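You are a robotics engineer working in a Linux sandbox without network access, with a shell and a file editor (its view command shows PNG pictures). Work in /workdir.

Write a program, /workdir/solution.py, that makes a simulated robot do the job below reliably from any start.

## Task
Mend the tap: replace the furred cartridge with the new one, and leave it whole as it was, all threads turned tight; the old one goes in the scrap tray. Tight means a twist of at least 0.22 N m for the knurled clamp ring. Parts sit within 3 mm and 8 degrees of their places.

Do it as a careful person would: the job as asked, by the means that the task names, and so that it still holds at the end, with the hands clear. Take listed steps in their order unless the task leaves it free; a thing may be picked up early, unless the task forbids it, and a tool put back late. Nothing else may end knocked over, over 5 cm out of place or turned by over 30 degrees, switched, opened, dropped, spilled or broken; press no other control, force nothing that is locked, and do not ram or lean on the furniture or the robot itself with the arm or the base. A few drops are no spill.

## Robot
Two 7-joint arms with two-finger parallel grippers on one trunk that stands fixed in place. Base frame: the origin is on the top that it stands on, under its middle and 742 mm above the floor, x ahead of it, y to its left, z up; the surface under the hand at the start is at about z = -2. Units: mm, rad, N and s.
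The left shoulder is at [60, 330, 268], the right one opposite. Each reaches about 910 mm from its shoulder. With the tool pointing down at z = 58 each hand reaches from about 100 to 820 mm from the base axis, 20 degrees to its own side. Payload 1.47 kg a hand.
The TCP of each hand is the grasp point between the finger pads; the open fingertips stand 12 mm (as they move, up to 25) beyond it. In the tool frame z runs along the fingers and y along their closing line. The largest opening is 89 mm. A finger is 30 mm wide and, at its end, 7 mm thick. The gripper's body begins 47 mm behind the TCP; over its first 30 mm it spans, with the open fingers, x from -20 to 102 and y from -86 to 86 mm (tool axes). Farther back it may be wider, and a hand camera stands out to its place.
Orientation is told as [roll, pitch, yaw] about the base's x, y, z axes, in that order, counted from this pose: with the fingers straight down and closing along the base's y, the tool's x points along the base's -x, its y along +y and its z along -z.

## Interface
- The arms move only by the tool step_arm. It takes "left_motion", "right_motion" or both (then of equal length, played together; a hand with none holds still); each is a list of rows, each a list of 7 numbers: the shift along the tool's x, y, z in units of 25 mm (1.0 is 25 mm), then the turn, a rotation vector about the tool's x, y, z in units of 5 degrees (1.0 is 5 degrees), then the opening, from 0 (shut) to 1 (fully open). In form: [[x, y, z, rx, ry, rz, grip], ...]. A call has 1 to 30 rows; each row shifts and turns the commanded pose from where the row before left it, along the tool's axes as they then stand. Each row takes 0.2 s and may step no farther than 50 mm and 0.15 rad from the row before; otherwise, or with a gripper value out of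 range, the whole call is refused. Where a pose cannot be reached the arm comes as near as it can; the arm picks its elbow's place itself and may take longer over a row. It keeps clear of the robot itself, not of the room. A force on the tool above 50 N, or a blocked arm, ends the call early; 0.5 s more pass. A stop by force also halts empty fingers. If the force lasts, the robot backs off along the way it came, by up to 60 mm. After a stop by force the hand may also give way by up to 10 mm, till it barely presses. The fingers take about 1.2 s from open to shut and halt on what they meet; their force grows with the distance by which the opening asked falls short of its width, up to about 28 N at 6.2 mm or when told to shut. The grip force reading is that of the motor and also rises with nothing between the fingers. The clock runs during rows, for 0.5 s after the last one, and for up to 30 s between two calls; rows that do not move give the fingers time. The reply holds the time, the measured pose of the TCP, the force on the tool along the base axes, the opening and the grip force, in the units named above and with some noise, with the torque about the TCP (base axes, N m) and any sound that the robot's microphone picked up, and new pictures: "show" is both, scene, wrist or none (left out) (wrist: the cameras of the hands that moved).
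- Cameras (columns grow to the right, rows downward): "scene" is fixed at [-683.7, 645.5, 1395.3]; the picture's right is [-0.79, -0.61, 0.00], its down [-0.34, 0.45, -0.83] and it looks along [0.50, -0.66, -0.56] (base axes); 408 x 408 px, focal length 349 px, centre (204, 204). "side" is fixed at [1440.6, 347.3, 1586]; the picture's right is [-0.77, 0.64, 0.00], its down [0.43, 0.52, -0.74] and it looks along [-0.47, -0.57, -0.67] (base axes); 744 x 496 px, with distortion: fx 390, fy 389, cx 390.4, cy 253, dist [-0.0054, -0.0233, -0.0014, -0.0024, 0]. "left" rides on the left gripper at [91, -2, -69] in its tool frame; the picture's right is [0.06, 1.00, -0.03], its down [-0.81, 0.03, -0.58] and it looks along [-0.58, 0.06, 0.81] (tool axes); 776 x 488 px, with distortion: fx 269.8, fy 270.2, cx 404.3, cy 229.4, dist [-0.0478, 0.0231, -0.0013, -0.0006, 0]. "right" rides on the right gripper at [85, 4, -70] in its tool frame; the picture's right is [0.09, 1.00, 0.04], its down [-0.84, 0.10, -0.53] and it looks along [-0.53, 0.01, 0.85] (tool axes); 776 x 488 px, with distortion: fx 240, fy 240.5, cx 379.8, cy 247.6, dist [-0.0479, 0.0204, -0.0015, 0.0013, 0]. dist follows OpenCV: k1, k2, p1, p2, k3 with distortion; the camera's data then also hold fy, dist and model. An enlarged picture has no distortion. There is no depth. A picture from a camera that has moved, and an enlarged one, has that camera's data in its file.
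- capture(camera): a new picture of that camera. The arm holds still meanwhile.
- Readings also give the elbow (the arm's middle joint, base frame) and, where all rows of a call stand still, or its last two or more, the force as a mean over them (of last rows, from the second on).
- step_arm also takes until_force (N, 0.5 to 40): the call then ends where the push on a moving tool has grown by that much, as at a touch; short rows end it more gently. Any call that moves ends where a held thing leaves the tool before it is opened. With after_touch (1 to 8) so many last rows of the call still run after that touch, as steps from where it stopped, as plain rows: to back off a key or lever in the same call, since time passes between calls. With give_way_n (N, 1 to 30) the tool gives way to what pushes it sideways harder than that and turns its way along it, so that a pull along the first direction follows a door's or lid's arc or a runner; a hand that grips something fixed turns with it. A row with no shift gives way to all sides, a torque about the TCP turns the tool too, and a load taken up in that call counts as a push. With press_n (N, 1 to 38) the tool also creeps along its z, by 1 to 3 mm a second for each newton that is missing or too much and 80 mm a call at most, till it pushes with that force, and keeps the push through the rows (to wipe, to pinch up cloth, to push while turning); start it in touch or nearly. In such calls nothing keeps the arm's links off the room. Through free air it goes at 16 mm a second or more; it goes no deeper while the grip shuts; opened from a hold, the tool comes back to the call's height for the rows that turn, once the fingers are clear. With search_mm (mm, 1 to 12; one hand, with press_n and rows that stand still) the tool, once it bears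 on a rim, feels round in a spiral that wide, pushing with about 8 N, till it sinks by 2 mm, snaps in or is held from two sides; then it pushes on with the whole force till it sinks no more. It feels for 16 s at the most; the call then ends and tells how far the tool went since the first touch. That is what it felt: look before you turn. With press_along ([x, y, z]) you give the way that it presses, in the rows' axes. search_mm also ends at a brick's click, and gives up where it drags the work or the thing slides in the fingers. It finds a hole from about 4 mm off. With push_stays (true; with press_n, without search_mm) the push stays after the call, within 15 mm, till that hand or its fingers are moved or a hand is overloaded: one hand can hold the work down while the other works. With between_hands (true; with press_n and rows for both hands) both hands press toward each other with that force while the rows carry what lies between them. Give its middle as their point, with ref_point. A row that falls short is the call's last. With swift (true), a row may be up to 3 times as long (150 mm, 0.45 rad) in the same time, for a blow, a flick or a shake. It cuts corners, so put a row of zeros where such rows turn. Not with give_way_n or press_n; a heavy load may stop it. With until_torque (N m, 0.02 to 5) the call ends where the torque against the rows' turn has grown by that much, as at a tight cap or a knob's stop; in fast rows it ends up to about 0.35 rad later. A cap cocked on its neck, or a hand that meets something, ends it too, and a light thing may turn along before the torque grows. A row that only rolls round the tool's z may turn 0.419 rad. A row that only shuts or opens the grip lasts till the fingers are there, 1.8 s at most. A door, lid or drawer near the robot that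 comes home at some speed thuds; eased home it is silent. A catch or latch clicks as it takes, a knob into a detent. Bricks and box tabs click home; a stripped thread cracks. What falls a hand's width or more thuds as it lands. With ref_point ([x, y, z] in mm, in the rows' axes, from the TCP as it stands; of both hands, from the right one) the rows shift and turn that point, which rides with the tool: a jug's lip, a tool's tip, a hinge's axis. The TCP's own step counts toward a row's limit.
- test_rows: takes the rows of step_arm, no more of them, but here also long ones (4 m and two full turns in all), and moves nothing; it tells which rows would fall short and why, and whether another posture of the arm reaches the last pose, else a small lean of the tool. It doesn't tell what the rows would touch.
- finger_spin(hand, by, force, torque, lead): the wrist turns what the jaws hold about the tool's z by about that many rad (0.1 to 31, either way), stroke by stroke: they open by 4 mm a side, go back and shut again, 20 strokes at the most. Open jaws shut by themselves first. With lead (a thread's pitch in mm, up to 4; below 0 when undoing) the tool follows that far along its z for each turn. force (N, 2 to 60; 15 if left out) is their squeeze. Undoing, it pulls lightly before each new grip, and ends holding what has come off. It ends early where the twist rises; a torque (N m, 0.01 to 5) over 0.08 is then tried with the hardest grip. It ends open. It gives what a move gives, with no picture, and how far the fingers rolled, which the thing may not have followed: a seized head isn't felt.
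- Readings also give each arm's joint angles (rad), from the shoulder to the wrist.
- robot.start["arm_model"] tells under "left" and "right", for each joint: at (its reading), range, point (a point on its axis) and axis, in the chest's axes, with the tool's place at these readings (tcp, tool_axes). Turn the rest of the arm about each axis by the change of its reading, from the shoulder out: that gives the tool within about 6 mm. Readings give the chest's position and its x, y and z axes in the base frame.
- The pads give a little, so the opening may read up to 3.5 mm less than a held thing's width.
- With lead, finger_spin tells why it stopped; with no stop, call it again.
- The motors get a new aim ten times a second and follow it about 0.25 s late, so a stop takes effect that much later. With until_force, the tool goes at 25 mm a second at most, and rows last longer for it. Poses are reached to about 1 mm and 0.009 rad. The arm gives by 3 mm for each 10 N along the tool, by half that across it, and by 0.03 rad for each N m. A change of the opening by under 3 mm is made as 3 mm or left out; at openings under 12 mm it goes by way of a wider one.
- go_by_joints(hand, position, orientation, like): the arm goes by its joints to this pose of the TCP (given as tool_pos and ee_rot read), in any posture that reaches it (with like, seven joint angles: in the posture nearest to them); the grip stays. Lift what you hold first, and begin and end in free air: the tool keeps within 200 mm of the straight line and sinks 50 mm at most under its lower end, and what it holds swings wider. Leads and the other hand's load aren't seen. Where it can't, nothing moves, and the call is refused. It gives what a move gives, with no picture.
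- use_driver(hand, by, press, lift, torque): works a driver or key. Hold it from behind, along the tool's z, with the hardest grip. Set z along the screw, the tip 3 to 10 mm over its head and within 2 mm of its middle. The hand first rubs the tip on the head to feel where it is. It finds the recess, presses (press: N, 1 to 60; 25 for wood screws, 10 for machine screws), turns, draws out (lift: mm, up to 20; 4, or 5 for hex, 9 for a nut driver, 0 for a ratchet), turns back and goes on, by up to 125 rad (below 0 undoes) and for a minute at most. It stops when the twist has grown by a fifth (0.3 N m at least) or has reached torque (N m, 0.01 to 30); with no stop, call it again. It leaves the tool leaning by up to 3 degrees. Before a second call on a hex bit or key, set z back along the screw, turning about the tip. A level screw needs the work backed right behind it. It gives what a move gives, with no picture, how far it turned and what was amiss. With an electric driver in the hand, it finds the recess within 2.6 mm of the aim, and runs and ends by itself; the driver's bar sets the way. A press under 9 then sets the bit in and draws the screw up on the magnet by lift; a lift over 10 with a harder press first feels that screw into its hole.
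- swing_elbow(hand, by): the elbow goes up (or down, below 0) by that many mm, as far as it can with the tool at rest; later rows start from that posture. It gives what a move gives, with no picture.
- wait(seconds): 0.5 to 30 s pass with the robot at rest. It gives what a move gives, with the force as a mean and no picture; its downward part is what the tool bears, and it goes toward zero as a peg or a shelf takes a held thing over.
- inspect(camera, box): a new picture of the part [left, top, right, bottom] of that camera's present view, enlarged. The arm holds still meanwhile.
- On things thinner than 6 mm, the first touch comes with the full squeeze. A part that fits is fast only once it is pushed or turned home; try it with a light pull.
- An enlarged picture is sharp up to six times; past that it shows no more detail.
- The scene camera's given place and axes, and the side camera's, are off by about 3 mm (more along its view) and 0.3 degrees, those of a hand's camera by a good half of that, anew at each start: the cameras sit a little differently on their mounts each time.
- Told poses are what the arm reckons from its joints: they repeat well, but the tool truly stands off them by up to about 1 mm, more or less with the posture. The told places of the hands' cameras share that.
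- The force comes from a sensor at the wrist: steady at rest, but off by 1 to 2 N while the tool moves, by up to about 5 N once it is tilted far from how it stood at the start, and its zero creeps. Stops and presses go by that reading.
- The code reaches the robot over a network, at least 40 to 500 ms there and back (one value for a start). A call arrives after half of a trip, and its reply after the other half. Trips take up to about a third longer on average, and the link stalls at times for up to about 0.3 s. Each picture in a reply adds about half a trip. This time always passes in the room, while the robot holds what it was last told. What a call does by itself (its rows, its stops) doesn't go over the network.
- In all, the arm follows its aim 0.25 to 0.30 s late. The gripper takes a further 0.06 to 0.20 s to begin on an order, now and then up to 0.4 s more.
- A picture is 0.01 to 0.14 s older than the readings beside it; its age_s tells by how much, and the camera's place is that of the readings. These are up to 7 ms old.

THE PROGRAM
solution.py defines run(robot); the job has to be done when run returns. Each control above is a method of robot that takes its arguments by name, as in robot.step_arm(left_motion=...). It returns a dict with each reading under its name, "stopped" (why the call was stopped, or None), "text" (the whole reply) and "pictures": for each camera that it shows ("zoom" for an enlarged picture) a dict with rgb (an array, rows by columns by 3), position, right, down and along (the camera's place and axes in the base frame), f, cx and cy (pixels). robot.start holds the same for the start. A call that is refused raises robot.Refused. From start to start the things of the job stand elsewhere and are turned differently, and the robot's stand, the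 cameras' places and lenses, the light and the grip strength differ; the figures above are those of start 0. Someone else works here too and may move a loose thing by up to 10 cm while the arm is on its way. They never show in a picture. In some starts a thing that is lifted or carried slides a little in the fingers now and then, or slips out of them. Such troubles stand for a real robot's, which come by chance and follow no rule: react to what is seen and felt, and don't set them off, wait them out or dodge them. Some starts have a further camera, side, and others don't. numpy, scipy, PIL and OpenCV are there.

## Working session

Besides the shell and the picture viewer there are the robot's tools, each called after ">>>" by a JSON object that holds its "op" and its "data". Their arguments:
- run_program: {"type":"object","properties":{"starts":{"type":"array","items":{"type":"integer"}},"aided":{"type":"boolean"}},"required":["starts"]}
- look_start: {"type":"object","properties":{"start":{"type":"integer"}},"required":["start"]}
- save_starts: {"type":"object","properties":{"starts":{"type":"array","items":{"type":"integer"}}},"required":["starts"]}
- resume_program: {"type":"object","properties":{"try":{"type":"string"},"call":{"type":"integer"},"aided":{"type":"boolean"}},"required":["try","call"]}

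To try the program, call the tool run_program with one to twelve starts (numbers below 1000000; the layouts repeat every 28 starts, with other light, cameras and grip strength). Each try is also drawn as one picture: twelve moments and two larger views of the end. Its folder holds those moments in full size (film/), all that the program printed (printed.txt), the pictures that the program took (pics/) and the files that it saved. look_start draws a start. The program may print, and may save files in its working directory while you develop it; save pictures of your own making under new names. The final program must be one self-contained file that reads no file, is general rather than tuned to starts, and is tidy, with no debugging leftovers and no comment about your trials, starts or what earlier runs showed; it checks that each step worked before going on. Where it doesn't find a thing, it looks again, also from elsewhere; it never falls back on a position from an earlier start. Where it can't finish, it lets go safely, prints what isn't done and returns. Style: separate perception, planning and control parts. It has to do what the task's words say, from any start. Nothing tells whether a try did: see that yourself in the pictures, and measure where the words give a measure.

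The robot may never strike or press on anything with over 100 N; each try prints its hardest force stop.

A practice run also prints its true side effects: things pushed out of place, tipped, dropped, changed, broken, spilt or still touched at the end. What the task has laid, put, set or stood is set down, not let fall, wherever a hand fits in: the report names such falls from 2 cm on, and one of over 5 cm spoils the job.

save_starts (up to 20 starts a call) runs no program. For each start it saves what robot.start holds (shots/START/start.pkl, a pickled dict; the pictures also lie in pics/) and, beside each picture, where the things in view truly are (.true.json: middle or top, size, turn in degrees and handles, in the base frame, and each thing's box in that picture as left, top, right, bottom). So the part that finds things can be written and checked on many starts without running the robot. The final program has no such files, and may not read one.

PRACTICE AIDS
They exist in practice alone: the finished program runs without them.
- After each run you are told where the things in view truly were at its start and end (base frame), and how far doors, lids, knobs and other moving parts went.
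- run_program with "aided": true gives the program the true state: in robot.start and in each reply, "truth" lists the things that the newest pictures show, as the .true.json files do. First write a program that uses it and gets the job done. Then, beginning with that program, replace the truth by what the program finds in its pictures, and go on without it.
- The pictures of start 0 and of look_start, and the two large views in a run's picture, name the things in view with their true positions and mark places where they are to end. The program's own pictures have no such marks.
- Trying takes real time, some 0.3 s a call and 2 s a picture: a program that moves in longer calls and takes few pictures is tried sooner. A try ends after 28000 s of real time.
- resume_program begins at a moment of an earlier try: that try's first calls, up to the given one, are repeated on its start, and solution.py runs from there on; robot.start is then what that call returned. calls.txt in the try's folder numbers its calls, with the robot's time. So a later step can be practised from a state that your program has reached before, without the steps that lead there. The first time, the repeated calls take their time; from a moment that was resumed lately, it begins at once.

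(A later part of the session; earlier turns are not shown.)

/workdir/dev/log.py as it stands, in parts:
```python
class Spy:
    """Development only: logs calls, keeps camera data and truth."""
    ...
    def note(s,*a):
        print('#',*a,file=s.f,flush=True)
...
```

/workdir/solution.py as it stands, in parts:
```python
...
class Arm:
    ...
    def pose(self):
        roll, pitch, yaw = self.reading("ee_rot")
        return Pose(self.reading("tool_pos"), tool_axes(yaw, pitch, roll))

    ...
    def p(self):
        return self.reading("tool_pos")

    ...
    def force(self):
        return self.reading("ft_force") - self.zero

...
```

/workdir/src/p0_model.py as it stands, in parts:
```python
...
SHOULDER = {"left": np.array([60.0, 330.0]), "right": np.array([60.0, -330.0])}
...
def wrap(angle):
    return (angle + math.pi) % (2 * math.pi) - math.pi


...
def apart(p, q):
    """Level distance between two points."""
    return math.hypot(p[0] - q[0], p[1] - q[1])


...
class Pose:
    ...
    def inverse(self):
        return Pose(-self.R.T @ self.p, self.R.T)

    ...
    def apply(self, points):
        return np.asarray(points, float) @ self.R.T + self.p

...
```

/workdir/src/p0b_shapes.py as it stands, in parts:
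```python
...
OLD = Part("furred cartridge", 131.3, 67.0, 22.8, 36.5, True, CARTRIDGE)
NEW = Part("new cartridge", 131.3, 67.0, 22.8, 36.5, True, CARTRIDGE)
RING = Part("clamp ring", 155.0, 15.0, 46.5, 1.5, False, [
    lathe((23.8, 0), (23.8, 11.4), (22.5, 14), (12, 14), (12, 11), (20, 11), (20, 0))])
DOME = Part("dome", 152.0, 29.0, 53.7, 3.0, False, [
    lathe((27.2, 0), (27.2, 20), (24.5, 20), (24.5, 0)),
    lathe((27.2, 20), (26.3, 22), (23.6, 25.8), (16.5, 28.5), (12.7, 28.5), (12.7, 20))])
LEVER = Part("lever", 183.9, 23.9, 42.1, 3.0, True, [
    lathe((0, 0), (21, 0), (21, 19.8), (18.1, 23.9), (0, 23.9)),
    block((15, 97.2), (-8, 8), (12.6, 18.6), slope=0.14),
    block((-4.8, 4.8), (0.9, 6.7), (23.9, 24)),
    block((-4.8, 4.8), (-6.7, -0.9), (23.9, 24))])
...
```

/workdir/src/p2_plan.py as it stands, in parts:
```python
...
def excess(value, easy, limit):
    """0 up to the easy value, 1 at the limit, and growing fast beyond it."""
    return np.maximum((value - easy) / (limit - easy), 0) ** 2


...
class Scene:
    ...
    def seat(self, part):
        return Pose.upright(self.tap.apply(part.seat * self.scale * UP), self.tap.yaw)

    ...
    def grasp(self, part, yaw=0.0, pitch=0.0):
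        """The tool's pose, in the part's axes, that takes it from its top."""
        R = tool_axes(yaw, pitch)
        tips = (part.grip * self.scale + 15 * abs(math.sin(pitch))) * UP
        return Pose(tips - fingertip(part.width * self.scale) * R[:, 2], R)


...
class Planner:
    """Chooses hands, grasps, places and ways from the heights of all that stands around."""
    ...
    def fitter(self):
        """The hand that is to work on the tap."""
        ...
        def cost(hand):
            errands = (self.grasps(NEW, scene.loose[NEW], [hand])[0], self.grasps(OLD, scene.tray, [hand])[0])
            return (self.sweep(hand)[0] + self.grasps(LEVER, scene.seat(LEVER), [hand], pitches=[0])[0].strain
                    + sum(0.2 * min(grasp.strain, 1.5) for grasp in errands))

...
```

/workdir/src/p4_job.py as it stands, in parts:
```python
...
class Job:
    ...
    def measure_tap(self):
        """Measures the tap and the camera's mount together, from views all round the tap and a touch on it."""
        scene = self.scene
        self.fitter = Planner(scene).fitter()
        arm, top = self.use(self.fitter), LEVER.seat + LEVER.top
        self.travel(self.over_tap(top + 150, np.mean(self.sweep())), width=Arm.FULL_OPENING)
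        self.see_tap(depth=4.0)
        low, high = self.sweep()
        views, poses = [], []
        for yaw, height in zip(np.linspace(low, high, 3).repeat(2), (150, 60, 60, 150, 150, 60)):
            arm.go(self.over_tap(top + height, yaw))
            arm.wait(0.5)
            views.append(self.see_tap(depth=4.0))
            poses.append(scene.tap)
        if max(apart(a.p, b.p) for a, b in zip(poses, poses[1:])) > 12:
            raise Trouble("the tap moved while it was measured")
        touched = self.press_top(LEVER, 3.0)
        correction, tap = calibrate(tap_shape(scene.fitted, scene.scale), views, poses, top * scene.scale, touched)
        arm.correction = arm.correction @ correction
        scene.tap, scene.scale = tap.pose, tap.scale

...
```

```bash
        if part is RING:
            self.screw_on()
        else:
            self.push_on(seated)
        self.release()
        self.see_tap(unsure=part)
        gap = self.press_top(part, 4.0 if part is RING else 42.0) - scene.seat(part).p[2] - part.top * scene.scale
        if abs(gap) > (2.0 if "snap" in self.arm.heard or part in (NEW, RING) else 0.7):
            raise Trouble(f"the {part.name} stands {gap:.1f} mm off its seat")
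        pose = self.see_on_tap(part)
        if not pose or part.keyed and abs(wrap(pose.yaw - scene.tap.yaw)) > math.radians(7):
            raise Trouble(f"the {part.name} does not sit straight")

    def enter(self, part):
        """Brings the held part over the tap and lowers it till it bears; gives the TCP's height when seated."""
        scene, arm = self.scene, self.arm
        low, high = self.sweep()

        def target():
            seat = scene.seat(part)
            if not part.keyed:
                yaw = high if part is RING else (low + high) / 2
                seat = seat @ Pose.upright(0 * UP, yaw - lean_and_yaw((seat @ self.hold.inverse()).R)[1])
            return seat @ self.hold.inverse()

        clear = ((NEW.seat + NEW.top if scene.fitted else NECK_TOP) - part.seat) * scene.scale + 6
        planner = Planner(scene)
        beside = [target().lifted(clear + 30) @ Pose.upright((0, side, 0)) for side in (-55, 55)]
        self.travel(min(beside, key=lambda tool: planner.strain(arm.hand, tool.lifted(60), part.width)), target())
        arm.wait(0.5)
        self.see_held()
        self.see_tap()
        slide = scene.grasp(part).inverse().p - self.hold.p
        if np.linalg.norm(lean_and_yaw(target().R)[0]) > 0.2 or abs(slide[2]) > 6:
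            raise Trouble(f"the {part.name} has slid in the fingers")
        arm.go(target().lifted(clear + 20), target().lifted(clear), mm=15.0)
        arm.settle(target().lifted(clear), within=0.35)
        seated = target().p[2]
        arm.lower(seated, 3.5)
        if arm.p[2] > seated + ENTERED[part] * scene.scale:
            arm.push(8, seated + ENTERED[part] * scene.scale)
        if arm.p[2] > seated + ENTERED[part] * scene.scale:
            arm.feel_for_hole()
        if arm.p[2] > seated + ENTERED[part] * scene.scale:
            raise Trouble(f"the {part.name} did not go on")
        return seated

    def push_on(self, seated):
        """Pushes the held part down; the cartridge is turned to and fro if its lug misses the notch."""
        arm = self.arm
        arm.push(27 if self.held is NEW else 12, seated - 1.5)
        for angle in (0.06, -0.12, 0.18, -0.24) if self.held is NEW else ():
            if arm.p[2] > seated + 2.5:
                arm.nudge(spin=angle * UP)
                arm.push(27, seated - 1.5)
        arm.relax()

    def screw_on(self):
        """Turns the ring clockwise under a light push, stroke by stroke, till it is tight."""
        arm, (low, high) = self.arm, self.sweep()
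        axis = self.scene.seat(RING).p
        for _ in range(math.ceil(42 / (high - low))):
            start = arm.p
            stopped = arm.nudge(spin=(low - high) * UP, pivot=axis, until_torque=0.15, press_n=4, give_way_n=3)
            arm.aim, end = arm.pose, arm.p
            for _ in range(16 * bool(stopped)):
                arm.nudge(spin=-0.022 * UP)
                if arm.twist > TIGHT:
                    return
            self.new_grip_on_ring(at_height((start + end) / 2, end[2]), high)
            axis = None
        raise Trouble("the ring did not get tight")

    def press_top(self, part, force):
        """Presses on a part on the tap with the fingertips; gives the height of its top."""
        scene, arm = self.scene, self.arm
        width = 28.0 * scene.scale if part in (RING, DOME) else 0.0
        tool = self.over_tap(part.seat + part.top, arm.yaw).lifted(fingertip(width))
        arm.go(Pose(at_height(tool.p, max(arm.p[2], tool.p[2] + 35)), tool.R))
        arm.set_jaws(width)
        arm.go(tool.lifted(15), mm=10.0)
        arm.settle(tool.lifted(15))
        arm.lower(tool.p[2] - 10, 3.0, mm=2.0)
        arm.push(force, tool.p[2] - 10)
        top, felt = arm.p[2] - fingertip(arm.width), arm.force[2] > 2
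        arm.go(tool.lifted(55), mm=20.0)
        arm.set_jaws(70)
        if not felt:
            raise Trouble(f"the {part.name} was not felt")
        return top


def run(robot):
    job = Job(robot)
    steps = job.steps()
    try:
        while steps:
            job.attempt(steps[0][1])
            del steps[0]
    except (Trouble, robot.Refused) as trouble:
        print(f"Stopped: {trouble}. Not done: " + "; ".join(name for name, _ in steps) + ".")
        with contextlib.suppress(Trouble, robot.Refused):
            job.let_go()
    else:
        print("The tap is mended.")
    with contextlib.suppress(Trouble, robot.Refused):
        job.rest()
E
sed -i 's/^import itertools$/import contextlib\nimport itertools/; s/import cached_property, lru_cache/import cached_property, lru_cache, partial/' src/p0_model.py
cat > dev/t5.py <<'E'
exec(open('/workdir/dev/vis.py').read())
from lay import layout
import time
for n in range(28):
    T=dict(truth=layout(n));s=T['truth']['mixer tap']['size'][0]/250;tap=truepose(T,'tap',s);new=truepose(T,'new',s);Y=T['truth']['scrap tray top']
    top=(PLAN[...,0]>0)&(PLAN[...,0]<540)&(PLAN[...,1]>-520)&(PLAN[...,1]<700)
    sc=Scene(top,tap,s,Pose.upright(Y['top'],math.radians(Y['yaw'])),new.p,[OLD,RING,DOME,LEVER],{NEW:new},[])
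    t=time.time();p=Planner(sc);t1=time.time()-t;h=p.fitter();sw=p.sweep(h)
    g=p.grasps(NEW,new,[h],[sc.seat(NEW)],[0])[0];g2=p.grasps(NEW,new,SHOULDER)[0]
    tr=min(p.strain(h,q@sc.grasp(OLD),23) for q in p.tray_places())
    out=[]
    for part in(LEVER,DOME,RING):
        sc.fitted.remove(part);p=Planner(sc);q=p.parking_place(part,sc.grasp(part).inverse(),h,tap.p,h);sc.loose[part]=q;out.append('(%d,%d)%.1f'%(*q.p[:2],p.strain(h,q@sc.grasp(part),part.width)))
    print(n,h,'sweep %.2f %.1f'%(sw[0],sw[2]-sw[1]),'lev %.2f'%p.grasps(LEVER,sc.seat(LEVER),[h],pitches=[0])[0].strain,'new %.2f (%s %.2f)'%(g.strain,g2.hand,g2.strain),'tray %.2f'%tr,*out,'%.2f %.1f'%(t1,time.time()-t))
E
python3 dev/t5.py
```

```text
0 left sweep 0.04 2.8 lev 0.01 new 0.55 (left 0.50) tray 0.70 (362,-5)0.0 (362,205)0.0 (362,352)0.0 0.08 0.8
1 left sweep 0.03 2.8 lev 0.01 new 0.52 (left 0.50) tray 0.97 (341,-5)0.0 (362,142)0.0 (152,-89)0.0 0.06 0.7
2 left sweep 0.03 2.8 lev 0.00 new 2.23 (left 0.66) tray 0.00 (320,163)0.0 (383,289)0.0 (404,79)0.0 0.07 0.7
3 left sweep 0.03 2.8 lev 0.01 new 0.53 (right 0.52) tray 0.00 (362,79)0.0 (383,-89)0.1 (173,121)0.0 0.07 0.8
4 left sweep 0.03 2.8 lev 0.02 new 0.53 (left 0.50) tray 2.11 (362,37)0.0 (194,-26)0.0 (383,247)0.0 0.07 0.7
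5 left sweep 0.03 2.8 lev 0.03 new 0.53 (left 0.50) tray 0.00 (383,142)0.0 (362,-89)0.0 (404,37)0.0 0.07 0.7
6 left sweep 0.03 2.8 lev 0.03 new 0.53 (right 0.50) tray 0.00 (341,-5)0.0 (299,415)0.0 (362,-152)0.0 0.06 0.7
7 right sweep 0.03 2.8 lev 0.02 new 0.79 (right 0.54) tray 0.41 (278,16)0.0 (362,121)0.0 (320,-362)0.0 0.06 0.7
8 left sweep 0.03 2.8 lev 0.03 new 0.55 (left 0.50) tray 0.73 (194,16)0.0 (383,79)0.0 (383,247)0.0 0.06 0.7
9 left sweep 0.03 2.8 lev 0.01 new 0.55 (right 0.50) tray 0.36 (194,-131)0.0 (383,58)0.0 (383,184)0.0 0.06 0.7
10 right sweep 0.08 2.8 lev 0.03 new 0.56 (left 0.50) tray 0.00 (320,-341)0.0 (362,-5)0.0 (383,-236)0.0 0.07 0.7
11 right sweep 0.03 2.8 lev 0.02 new 0.52 (left 0.50) tray 0.00 (362,-68)0.0 (383,79)0.0 (215,-131)0.0 0.06 0.7
12 left sweep 0.03 2.8 lev 0.00 new 0.55 (right 0.51) tray 0.12 (320,37)0.0 (236,142)0.0 (173,-131)0.0 0.06 0.7
13 right sweep 0.03 2.8 lev 0.01 new 0.52 (left 0.50) tray 0.02 (383,37)0.0 (152,-89)0.0 (383,163)0.0 0.06 0.7
14 left sweep 0.03 2.8 lev 0.01 new 0.53 (left 0.50) tray 0.00 (299,205)0.0 (362,100)0.0 (383,289)0.0 0.07 0.7
15 left sweep 0.03 2.8 lev 0.01 new 0.58 (right 0.54) tray 2.07 (341,79)0.0 (362,289)0.0 (362,478)0.0 0.07 0.7
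16 left sweep 0.03 2.8 lev 0.01 new 1.19 (left 0.66) tray 0.00 (257,58)0.0 (362,142)0.0 (236,163)0.0 0.07 0.7
17 right sweep 0.03 2.8 lev 0.03 new 0.51 (left 0.50) tray 0.00 (362,16)0.0 (383,142)0.0 (131,-110)0.1 0.07 0.7
18 right sweep 0.03 2.8 lev 0.01 new 0.53 (left 0.50) tray 0.30 (299,-68)0.0 (299,-236)0.0 (362,-362)0.0 0.07 0.7
19 right sweep 0.03 2.8 lev 0.01 new 0.55 (left 0.50) tray 0.03 (320,-152)0.0 (383,-26)0.0 (383,121)0.0 0.07 0.7
20 left sweep 0.04 2.8 lev 0.00 new 0.55 (left 0.51) tray 0.02 (341,37)0.0 (362,247)0.0 (320,394)0.0 0.07 0.8
21 right sweep 0.03 2.8 lev 0.02 new 0.53 (left 0.51) tray 0.01 (341,16)0.0 (341,163)0.0 (425,-173)0.1 0.07 0.8
22 left sweep 0.03 2.8 lev 0.00 new 4.69 (left 0.65) tray 0.01 (341,37)0.0 (257,121)0.0 (320,247)0.0 0.07 0.7
23 left sweep 0.03 2.8 lev 0.01 new 0.54 (left 0.50) tray 0.00 (383,58)0.0 (152,-89)0.0 (362,394)0.0 0.07 0.8
24 left sweep 0.03 2.8 lev 0.01 new 0.52 (left 0.50) tray 0.00 (362,37)0.0 (383,-110)0.0 (194,79)0.0 0.07 0.8
25 left sweep 0.03 2.8 lev 0.00 new 0.52 (left 0.50) tray 0.00 (383,16)0.0 (320,457)0.0 (173,-26)0.0 0.07 0.7
26 left sweep 0.03 2.8 lev 0.01 new 4.09 (left 0.65) tray 0.11 (278,121)0.0 (362,37)0.0 (362,310)0.0 0.07 0.7
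27 right sweep 0.03 2.8 lev 0.01 new 1.11 (right 0.65) tray 0.64 (320,-68)0.0 (362,-194)0.0 (404,16)0.0 0.07 0.7
```

```bash
cd /workdir && python3 - <<'E'
s=open('src/p4_job.py').read()
s=s.replace("self.fitter = Planner(scene).fitter()","self.fitter = Planner(scene, NEW).fitter()")
open('src/p4_job.py','w').write(s)
s=open('src/p2_plan.py').read()
s=s.replace('''                    + sum(0.2 * min''','''                    + 0.1 * excess(apart(scene.tap.p, SHOULDER[hand]), 400, 570)
                    + sum(0.2 * min''')
open('src/p2_plan.py','w').write(s)
E
cat > dev/hooks.py <<'E'

_run=run
def run(robot):
    import time,traceback,pickle,builtins
    t0=time.time();spy=Spy(robot);G=globals();depth=[0];J=[None]
    NM={LEVER:'tap lever',DOME:'tap dome',RING:'knurled clamp ring',OLD:'furred cartridge',NEW:'new cartridge',None:'mixer tap'}
    def say(*a): builtins.print(f'[{spy.n}]',*a);spy.note('PRINT',*a)
    G['print']=lambda *a,**k: builtins.print(*a,**k) if k else say(*a)
    def err(part,pose):
        t=spy.seen.get(NM[part]);s=J[0].scene.scale
        if pose is None: return 'None'
        if not t: return f'at {pose.p.round(1)} yaw {math.degrees(pose.yaw):.1f} tilt {math.degrees(pose.tilt):.1f}'
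        c={LEVER:(39.3,0,16.95),DOME:(0,0,14.5),RING:(0,0,7.5),None:(67.1,0,82.65)}.get(part,(0,-1.35,33.65))
        e=(pose.apply(np.array(c)*s)-t['centre']).round(1).tolist()
        return f"err {e} yaw {math.degrees(wrap(pose.yaw-math.radians(t['yaw'])))*(part is None or part.keyed):.1f} tilt {math.degrees(pose.tilt):.1f}/{t['tilt']}"
    def spied(f):
        def g(*a,**k):
            r=f(*a,**k);spy.note('  search',[round(float(x.score),2) for x in r[:4]]);return r
        return g
    G['search']=spied(search)
    def hook(name):
        f=getattr(Job,name)
        def g(self,*a,**k):
            J[0]=self;part=next((x for x in a if isinstance(x,Part)),None);old=spy.tag;spy.tag=name+' '+((part or self.held).name if part or self.held else '')
            if not name.startswith('see_'): spy.note('>',spy.tag,*[f'{x.hand} {x.strain:.2f}' for x in a if isinstance(x,Grasp)])
            try: r=f(self,*a,**k)
            finally: tag=spy.tag;spy.tag=old
            sc=self.scene
            if name in('see_tap','measure_tap','survey'): spy.note('<',name,err(None,sc.tap),'s %.3f'%sc.scale)
            if name=='measure_tap':
                c=self.arm.correction;spy.note('corr',c.p.round(2),(Rotation.from_matrix(c.R).as_rotvec()*1e3).round(1));say(self.fitter,'s %.3f'%sc.scale,'z %.1f'%sc.table)
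                pickle.dump(dict(hand=self.fitter,p=c.p,R=c.R,s=sc.scale,z=sc.table,top=sc.top),open('cal.pkl','wb'))
            if name in('see_on_tap','see_loose'): spy.note('<',tag,err(part,r))
            if name=='see_held': spy.note('<',tag,err(self.held,self.arm.pose@self.hold),'hold',(self.hold.p-sc.grasp(self.held).inverse().p).round(1))
            if name=='close_on': spy.note('<',tag,err(part,a[1]))
            if name=='press_top': spy.note('<',tag,'gap %.1f'%(r-sc.seat(part).p[2]-part.top*sc.scale),self.arm.heard)
            if name=='enter': spy.note('<',tag,'over seat %.1f'%(self.arm.p[2]-r),self.arm.force.round(1))
            return r
        setattr(Job,name,g)
    for n in 'survey measure_tap see_tap see_on_tap see_held see_loose see_tray find close_on pick fetch set_down park draw_off pull unscrew scrap in_tray enter push_on screw_on press_top let_go right_up hand_over'.split():
        if hasattr(Job,n): hook(n)
    try: (G.get('dev_run') or _run)(spy)
    except Exception: say(traceback.format_exc()[-900:])
    say('real',int(time.time()-t0),'cpu',int(time.process_time()))
E
cat > mk.sh <<'E'
#!/bin/bash
# mk.sh [extra dev files]  -> solution.py ; "mk.sh final" -> clean
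cd /workdir
if [ "$1" = final ]; then cat src/p0_model.py src/p0b_shapes.py src/p[1-4]*.py > solution.py
else cat src/p0_model.py src/p0b_shapes.py src/p[1-4]*.py dev/log.py "$@" dev/hooks.py > solution.py; fi
python3 -c "import solution" && wc -l solution.py
E
chmod +x mk.sh; ./mk.sh
```

```text
1547 solution.py
```

>>> {"op": "run_program", "data": {"starts": [0,3,5,22], "aided": true}}

```text
start 0: the program ran to its end; ended at 132 s after 91 calls; force stops 0; side effects: none; picture: runs/019_start0/film.png
truly, at the start (base frame, mm): mixer tap middle [259.0, -230.0, 80.0], turned -98.0 degrees; new cartridge middle [193.0, 71.0, 43.0], turned 38.0 degrees; tap dome middle [268.0, -163.0, 164.0], turned -98.0 degrees; tap lever middle [263.0, -202.0, 198.0], turned -98.0 degrees; scrap tray top [194.0, 239.0, 2.0], turned -90.0 degrees; tap leaflet middle [626.0, -249.0, 130.0], turned -91.0 degrees
truly, at the end (base frame, mm): mixer tap middle [259.0, -230.0, 80.0], turned -98.0 degrees; new cartridge middle [193.0, 71.0, 43.0], turned 38.0 degrees; tap dome middle [268.0, -163.0, 164.0], turned -98.0 degrees; tap lever middle [263.0, -202.0, 198.0], turned -98.0 degrees; scrap tray top [194.0, 239.0, 2.0], turned -90.0 degrees
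[48] right s 1.006 z -3.2
[53] Trying again: the tap is not where it stood
[60] Trying again: the tap is not where it stood
[67] Trying again: the tap is not where it stood
[74] Trying again: the tap is not where it stood
[81] Trying again: the tap is not where it stood
[88] Stopped: the tap is not where it stood. Not done: take the lever off; take the dome off; take the clamp ring off; put the furred cartridge in the scrap tray; fit the new cartridge; fit the clamp ring; fit the dome; fit the lever.
[91] real 139 cpu 34

start 3: the program ran to its end; ended at 155 s after 93 calls; force stops 0; side effects: none; picture: runs/019_start3/film.png
truly, at the start (base frame, mm): mixer tap middle [188.0, -104.0, 76.0], turned -96.0 degrees; new cartridge middle [254.0, 242.0, 40.0], turned -55.0 degrees; tap dome middle [195.0, -39.0, 157.0], turned -96.0 degrees; tap lever middle [191.0, -77.0, 190.0], turned -96.0 degrees; scrap tray top [253.0, 400.0, 0.0], turned -90.0 degrees; tap leaflet middle [649.0, -122.0, 129.0], turned -84.0 degrees; cartridge stand middle [255.0, 243.0, 5.0], turned -86.0 degrees
truly, at the end (base frame, mm): mixer tap middle [188.0, -104.0, 76.0], turned -96.0 degrees; new cartridge middle [254.0, 242.0, 40.0], turned -55.0 degrees; tap dome middle [195.0, -39.0, 157.0], turned -96.0 degrees; tap lever middle [191.0, -77.0, 190.0], turned -96.0 degrees; scrap tray top [253.0, 400.0, 0.0], turned -90.0 degrees
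[50] left s 0.970 z -4.6
[55] Trying again: the tap is not where it stood
[62] Trying again: the tap is not where it stood
[69] Trying again: the tap is not where it stood
[76] Trying again: the tap is not where it stood
[83] Trying again: the tap is not where it stood
[90] Stopped: the tap is not where it stood. Not done: take the lever off; take the dome off; take the clamp ring off; put the furred cartridge in the scrap tray; fit the new cartridge; fit the clamp ring; fit the dome; fit the lever.
[93] real 155 cpu 34

start 5: the program ran to its end; ended at 166 s after 92 calls; force stops 0; side effects: none; picture: runs/019_start5/film.png
truly, at the start (base frame, mm): mixer tap middle [268.0, 369.0, 82.0], turned 83.0 degrees; new cartridge middle [250.0, 32.0, 43.0], turned -65.0 degrees; tap dome middle [259.0, 299.0, 170.0], turned 83.0 degrees; tap lever middle [264.0, 339.0, 206.0], turned 83.0 degrees; scrap tray top [198.0, -159.0, 0.0], turned 88.0 degrees
truly, at the end (base frame, mm): mixer tap middle [268.0, 369.0, 82.0], turned 83.0 degrees; new cartridge middle [250.0, 32.0, 43.0], turned -65.0 degrees; tap dome middle [259.0, 299.0, 170.0], turned 83.0 degrees; tap lever middle [264.0, 339.0, 206.0], turned 83.0 degrees; scrap tray top [198.0, -159.0, 0.0], turned 88.0 degrees
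[49] left s 1.046 z -3.0
[54] Trying again: the tap is not where it stood
[61] Trying again: the tap is not where it stood
[68] Trying again: the tap is not where it stood
[75] Trying again: the tap is not where it stood
[82] Trying again: the tap is not where it stood
[89] Stopped: the tap is not where it stood. Not done: take the lever off; take the dome off; take the clamp ring off; put the furred cartridge in the scrap tray; fit the new cartridge; fit the clamp ring; fit the dome; fit the lever.
[92] real 160 cpu 34

start 22: the program ran to its end; ended at 149 s after 94 calls; force stops 0; side effects: none; picture: runs/019_start22/film.png
truly, at the start (base frame, mm): mixer tap middle [197.0, -104.0, 75.0], turned -62.0 degrees; new cartridge middle [152.0, 235.0, 38.0], turned 164.0 degrees; tap dome middle [166.0, -46.0, 158.0], turned -62.0 degrees; tap lever middle [184.0, -80.0, 192.0], turned -62.0 degrees; scrap tray top [216.0, 461.0, -3.0], turned -59.0 degrees; tap leaflet middle [597.0, -68.0, 126.0], turned -92.0 degrees; cartridge stand middle [152.0, 233.0, 3.0], turned -95.0 degrees
truly, at the end (base frame, mm): mixer tap middle [197.0, -104.0, 75.0], turned -62.0 degrees; new cartridge middle [152.0, 235.0, 38.0], turned 164.0 degrees; tap dome middle [166.0, -46.0, 158.0], turned -62.0 degrees; tap lever middle [184.0, -80.0, 192.0], turned -62.0 degrees; scrap tray top [216.0, 461.0, -3.0], turned -59.0 degrees
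[51] left s 0.992 z -6.7
[56] Trying again: the tap is not where it stood
[63] Trying again: the tap is not where it stood
[70] Trying again: the tap is not where it stood
[77] Trying again: the tap is not where it stood
[84] Trying again: the tap is not where it stood
[91] Stopped: the tap is not where it stood. Not done: take the lever off; take the dome off; take the clamp ring off; put the furred cartridge in the scrap tray; fit the new cartridge; fit the clamp ring; fit the dome; fit the lever.
[94] real 150 cpu 33
```

```bash
cd /workdir && cat mk.sh && wc -l src/* dev/log.py dev/hooks.py && cat src/p0_model.py src/p0b_shapes.py
```

```text
#!/bin/bash
# mk.sh [extra dev files]  -> solution.py ; "mk.sh final" -> clean
cd /workdir
if [ "$1" = final ]; then cat src/p0_model.py src/p0b_shapes.py src/p[1-4]*.py > solution.py
else cat src/p0_model.py src/p0b_shapes.py src/p[1-4]*.py dev/log.py "$@" dev/hooks.py > solution.py; fi
python3 -c "import solution" && wc -l solution.py
   90 src/p0_model.py
  147 src/p0b_shapes.py
  272 src/p1_vision.py
  225 src/p2_plan.py
  217 src/p3_control.py
  517 src/p4_job.py
   35 dev/log.py
   44 dev/hooks.py
 1547 total
"""Mends the mixer tap: lever, dome and ring off, cartridges changed, and all put back.

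The file has five parts: the shapes of the things, perception, planning, control and the job.
Lengths are in mm, angles in rad, forces in N and torques in N m.
"""
import contextlib
import itertools
import math
from dataclasses import dataclass
from functools import cached_property, lru_cache, partial

import cv2
import numpy as np
from scipy import ndimage, optimize
from scipy.spatial.transform import Rotation

# ======================================================================================
# Geometry and the shapes of the things
# ======================================================================================

UP = np.array([0.0, 0.0, 1.0])
TOOL_DOWN = np.diag([-1.0, 1.0, -1.0])
SHOULDER = {"left": np.array([60.0, 330.0]), "right": np.array([60.0, -330.0])}
SHOULDER_HEIGHT = 268.0
OTHER = {"left": "right", "right": "left"}


def wrap(angle):
    return (angle + math.pi) % (2 * math.pi) - math.pi


def unit(v):
    return v / np.maximum(np.linalg.norm(v, axis=-1, keepdims=True), 1e-9)


def heading(angle):
    return np.array([math.cos(angle), math.sin(angle), 0.0])


def at_height(p, z):
    return np.array([p[0], p[1], z], float)


def apart(p, q):
    """Level distance between two points."""
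    return math.hypot(p[0] - q[0], p[1] - q[1])


def turn(vector):
    return Rotation.from_rotvec(vector).as_matrix()


def tool_axes(yaw, pitch=0.0, roll=0.0):
    return Rotation.from_euler("xyz", [roll, pitch, yaw]).as_matrix() @ TOOL_DOWN


def fingertip(width):
    """How far the fingertips stand beyond the TCP; they swing on 55 mm links."""
    return math.sqrt(55.0 ** 2 - (width / 2 - 9.0) ** 2) - 30.0


@dataclass
class Pose:
    p: np.ndarray
    R: np.ndarray

    @staticmethod
    def upright(p, yaw=0.0):
        return Pose(np.array(p, float), turn(yaw * UP))

    def __matmul__(self, other):
        return Pose(self.p + self.R @ other.p, self.R @ other.R)

    def inverse(self):
        return Pose(-self.R.T @ self.p, self.R.T)

    def lifted(self, height):
        return Pose(self.p + height * UP, self.R)

    def apply(self, points):
        return np.asarray(points, float) @ self.R.T + self.p

    @property
    def yaw(self):
        return math.atan2(self.R[1, 0] - self.R[0, 1], self.R[0, 0] + self.R[1, 1])

    @property
    def tilt(self):
        return math.acos(np.clip(self.R[2, 2], -1, 1))



@dataclass
class Solid:
    """Points along a solid's edges, and a test for points inside it.

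    A row of edges holds the point, the edge's direction, the normals of the two faces that meet
    there, and 1 if they meet at a crease.
    """
    edges: np.ndarray
    contains: object

    def lifted(self, height):
        return Solid(self.edges + height * np.eye(13)[2], lambda points: self.contains(points - height * UP))

    def rough(self):
        """The same solid as a mere bulk, whose edges are not looked for."""
        return Solid(self.edges * (np.arange(13) < 6), self.contains)


def lathe(*profile):
    """A solid of revolution about z, from its (radius, height) corners in anticlockwise order."""
    corners = np.array(profile, float)
    sides = np.roll(corners, -1, 0) - corners
    normals = unit(sides[:, ::-1] * (1, -1))
    step = 2 * math.pi / 48
    angles = np.arange(48) * step

    def around(r, z, offset=0.0):
        return np.c_[r * np.cos(angles + offset), r * np.sin(angles + offset), np.full(48, z)]

    rows = []
    for corner, side, normal, before in zip(corners, sides, normals, np.roll(normals, 1, 0)):
        if corner[0] > 0:
            rows.append(np.c_[around(*corner), around(1, 0, math.pi / 2), around(*normal), around(*before),
                              np.full(48, normal @ before < 0.8)])
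        count = min(8, int(abs(side[1]) / 2.5))
        for t in (np.arange(count) + 0.5) / max(count, 1):
            if corner[0] + side[0] > 0:
                rows.append(np.c_[around(*(corner + t * side)), around(*unit(side)), around(*normal, step / 2),
                                  around(*normal, -step / 2), np.zeros(48)])
    low = corners[:, 1].min() - 1
    section = np.zeros((int(4 * (corners[:, 1].max() - low)) + 5, int(4 * corners[:, 0].max()) + 5), np.uint8)
    cv2.fillPoly(section, [np.rint(4 * (corners - (0, low))).astype(np.int32)], 1)
    section = cv2.erode(section, np.ones((5, 5), np.uint8)) > 0

    def contains(points):
        r = np.minimum(4 * np.hypot(points[..., 0], points[..., 1]) + 0.5, section.shape[1] - 1)
        z = np.clip(4 * (points[..., 2] - low) + 0.5, 0, section.shape[0] - 1)
        return section[z.astype(int), r.astype(int)]

    return Solid(np.concatenate(rows), contains)


def block(x, y, z, slope=0.0):
    """A box between the given limits, rising along x by its slope."""
    low, high = np.array([x, y, z], float).T
    rows = []
    for a, b, c in ((0, 1, 2), (1, 2, 0), (2, 0, 1)):
        count = min(20, round((high[a] - low[a]) / 1.7))
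        for side_b, side_c, i in itertools.product((-1, 1), (-1, 1), range(count)):
            axes = np.eye(3)[[a, b, c]] * [[1], [side_b], [side_c]]
            where = ((2 * i + 1) / count - 1) * 0.9 * axes[0] + axes[1] + axes[2]
            point = (high + low + where * (high - low)) / 2
            rows.append([*(point + slope * point[0] * UP), *(axes[0] + slope * axes[0, 0] * UP), *axes[1:].flat, 1])

    def contains(points):
        level = points - slope * points[..., :1] * UP
        return np.all((level > low + 0.3) & (level < high - 0.3), axis=-1)

    return Solid(np.array(rows), contains)


class Shape:
    """Solids that form one thing, at a given scale."""

    RAY_STEPS = np.geomspace(1.0, 160.0, 32)[:, None, None]

    def __init__(self, solids, scale=1.0):
        self.solids, self.scale = solids, scale
        self.edges = np.concatenate([solid.edges for solid in solids])
        self.points = self.edges[:, :3] * scale

    def hides(self, pose, points, eye):
        """Which points the thing, in that pose, hides from the eye."""
        back = pose.inverse()
        points, eye = back.apply(points), back.apply(eye)
        rays = (points + self.RAY_STEPS * unit(eye - points)) / self.scale
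        return np.any([solid.contains(rays).any(axis=0) for solid in self.solids], axis=0)

    def contour(self, pose, eye, every=1):
        """Points and directions, in the thing's axes, of the creases and outlines that the eye sees."""
        sight = pose.inverse().apply(eye) - self.points
        a, b = (np.einsum("ij,ij->i", sight, self.edges[:, i:i + 3]) > 0 for i in (6, 9))
        shown = np.flatnonzero((a != b) | (a & (self.edges[:, 12] > 0)))[::every]
        shown = shown[~self.hides(pose, pose.apply(self.points[shown]), eye)]
        return self.points[shown], self.edges[shown, 3:6]


@dataclass(eq=False)
class Part:
    """A part of the tap at its nominal size. Its origin is the middle of its foot."""
    name: str
    seat: float     # its foot over the table when it is fitted
    top: float      # its top over its foot
    width: float    # where the jaws take it
    grip: float     # the fingertips over its foot
    keyed: bool     # whether its turn about its axis matters
    solids: list


CARTRIDGE = [lathe((0, 0), (16.7, 0), (16.7, 33.2), (11.6, 33.2), (11.6, 45.5), (10.7, 46.9), (0, 46.9)),
             lathe((15, 2.3), (16.8, 2.3), (16.8, 5.4), (15, 5.4)),
             block((-4.7, 4.7), (-4.7, 4.7), (46.9, 65.4)),
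             block((-2.7, 2.7), (-19.6, -15.3), (24.3, 33.4))]
OLD = Part("furred cartridge", 131.3, 67.0, 22.8, 36.5, True, CARTRIDGE)
NEW = Part("new cartridge", 131.3, 67.0, 22.8, 36.5, True, CARTRIDGE)
RING = Part("clamp ring", 155.0, 15.0, 46.5, 1.5, False, [
    lathe((23.8, 0), (23.8, 11.4), (22.5, 14), (12, 14), (12, 11), (20, 11), (20, 0))])
DOME = Part("dome", 152.0, 29.0, 53.7, 3.0, False, [
    lathe((27.2, 0), (27.2, 20), (24.5, 20), (24.5, 0)),
    lathe((27.2, 20), (26.3, 22), (23.6, 25.8), (16.5, 28.5), (12.7, 28.5), (12.7, 20))])
LEVER = Part("lever", 183.9, 23.9, 42.1, 3.0, True, [
    lathe((0, 0), (21, 0), (21, 19.8), (18.1, 23.9), (0, 23.9)),
    block((15, 97.2), (-8, 8), (12.6, 18.6), slope=0.14),
    block((-4.8, 4.8), (0.9, 6.7), (23.9, 24)),
    block((-4.8, 4.8), (-6.7, -0.9), (23.9, 24))])

PLATE_MIDDLE, PLATE_SIZE, PLATE_TOP = 67.3, (249.3, 163.0), 58.1
NECK_TOP = 164.1
TAP_BODY = [lathe((26.4, PLATE_TOP), (26.4, 150.6), (17, 150.6), (17, PLATE_TOP)),
            lathe((20.1, 150.6), (20.1, 162.4), (19.5, NECK_TOP), (17.9, NECK_TOP), (17, 150.6)),
            block((-57.4, 191.9), (-81.5, 81.5), (PLATE_TOP - 0.1, PLATE_TOP)),
            block((20, 175), (-11, 11), (85, 107), slope=0.1).rough()]
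TRAY_SIZE, TRAY_RIM, TRAY_FLOOR = (154.0, 124.0), 35.0, 4.0
STAND_SEAT, STAND_TOP = 11.3, 19.0


def tap_shape(parts, scale):
    return Shape(TAP_BODY + [solid.lifted(part.seat) for part in parts for solid in part.solids], scale)


def finger_shape(width):
    """The fingers and their links in the tool's axes."""
    tip = fingertip(width)
    return Shape([block((-16, 16), sorted((side * (width / 2 - 0.5), side * (width / 2 + thick))), (-60, tip - back))
                  for side in (1, -1) for thick, back in ((9, -1), (16, 18), (42, 45))])
```

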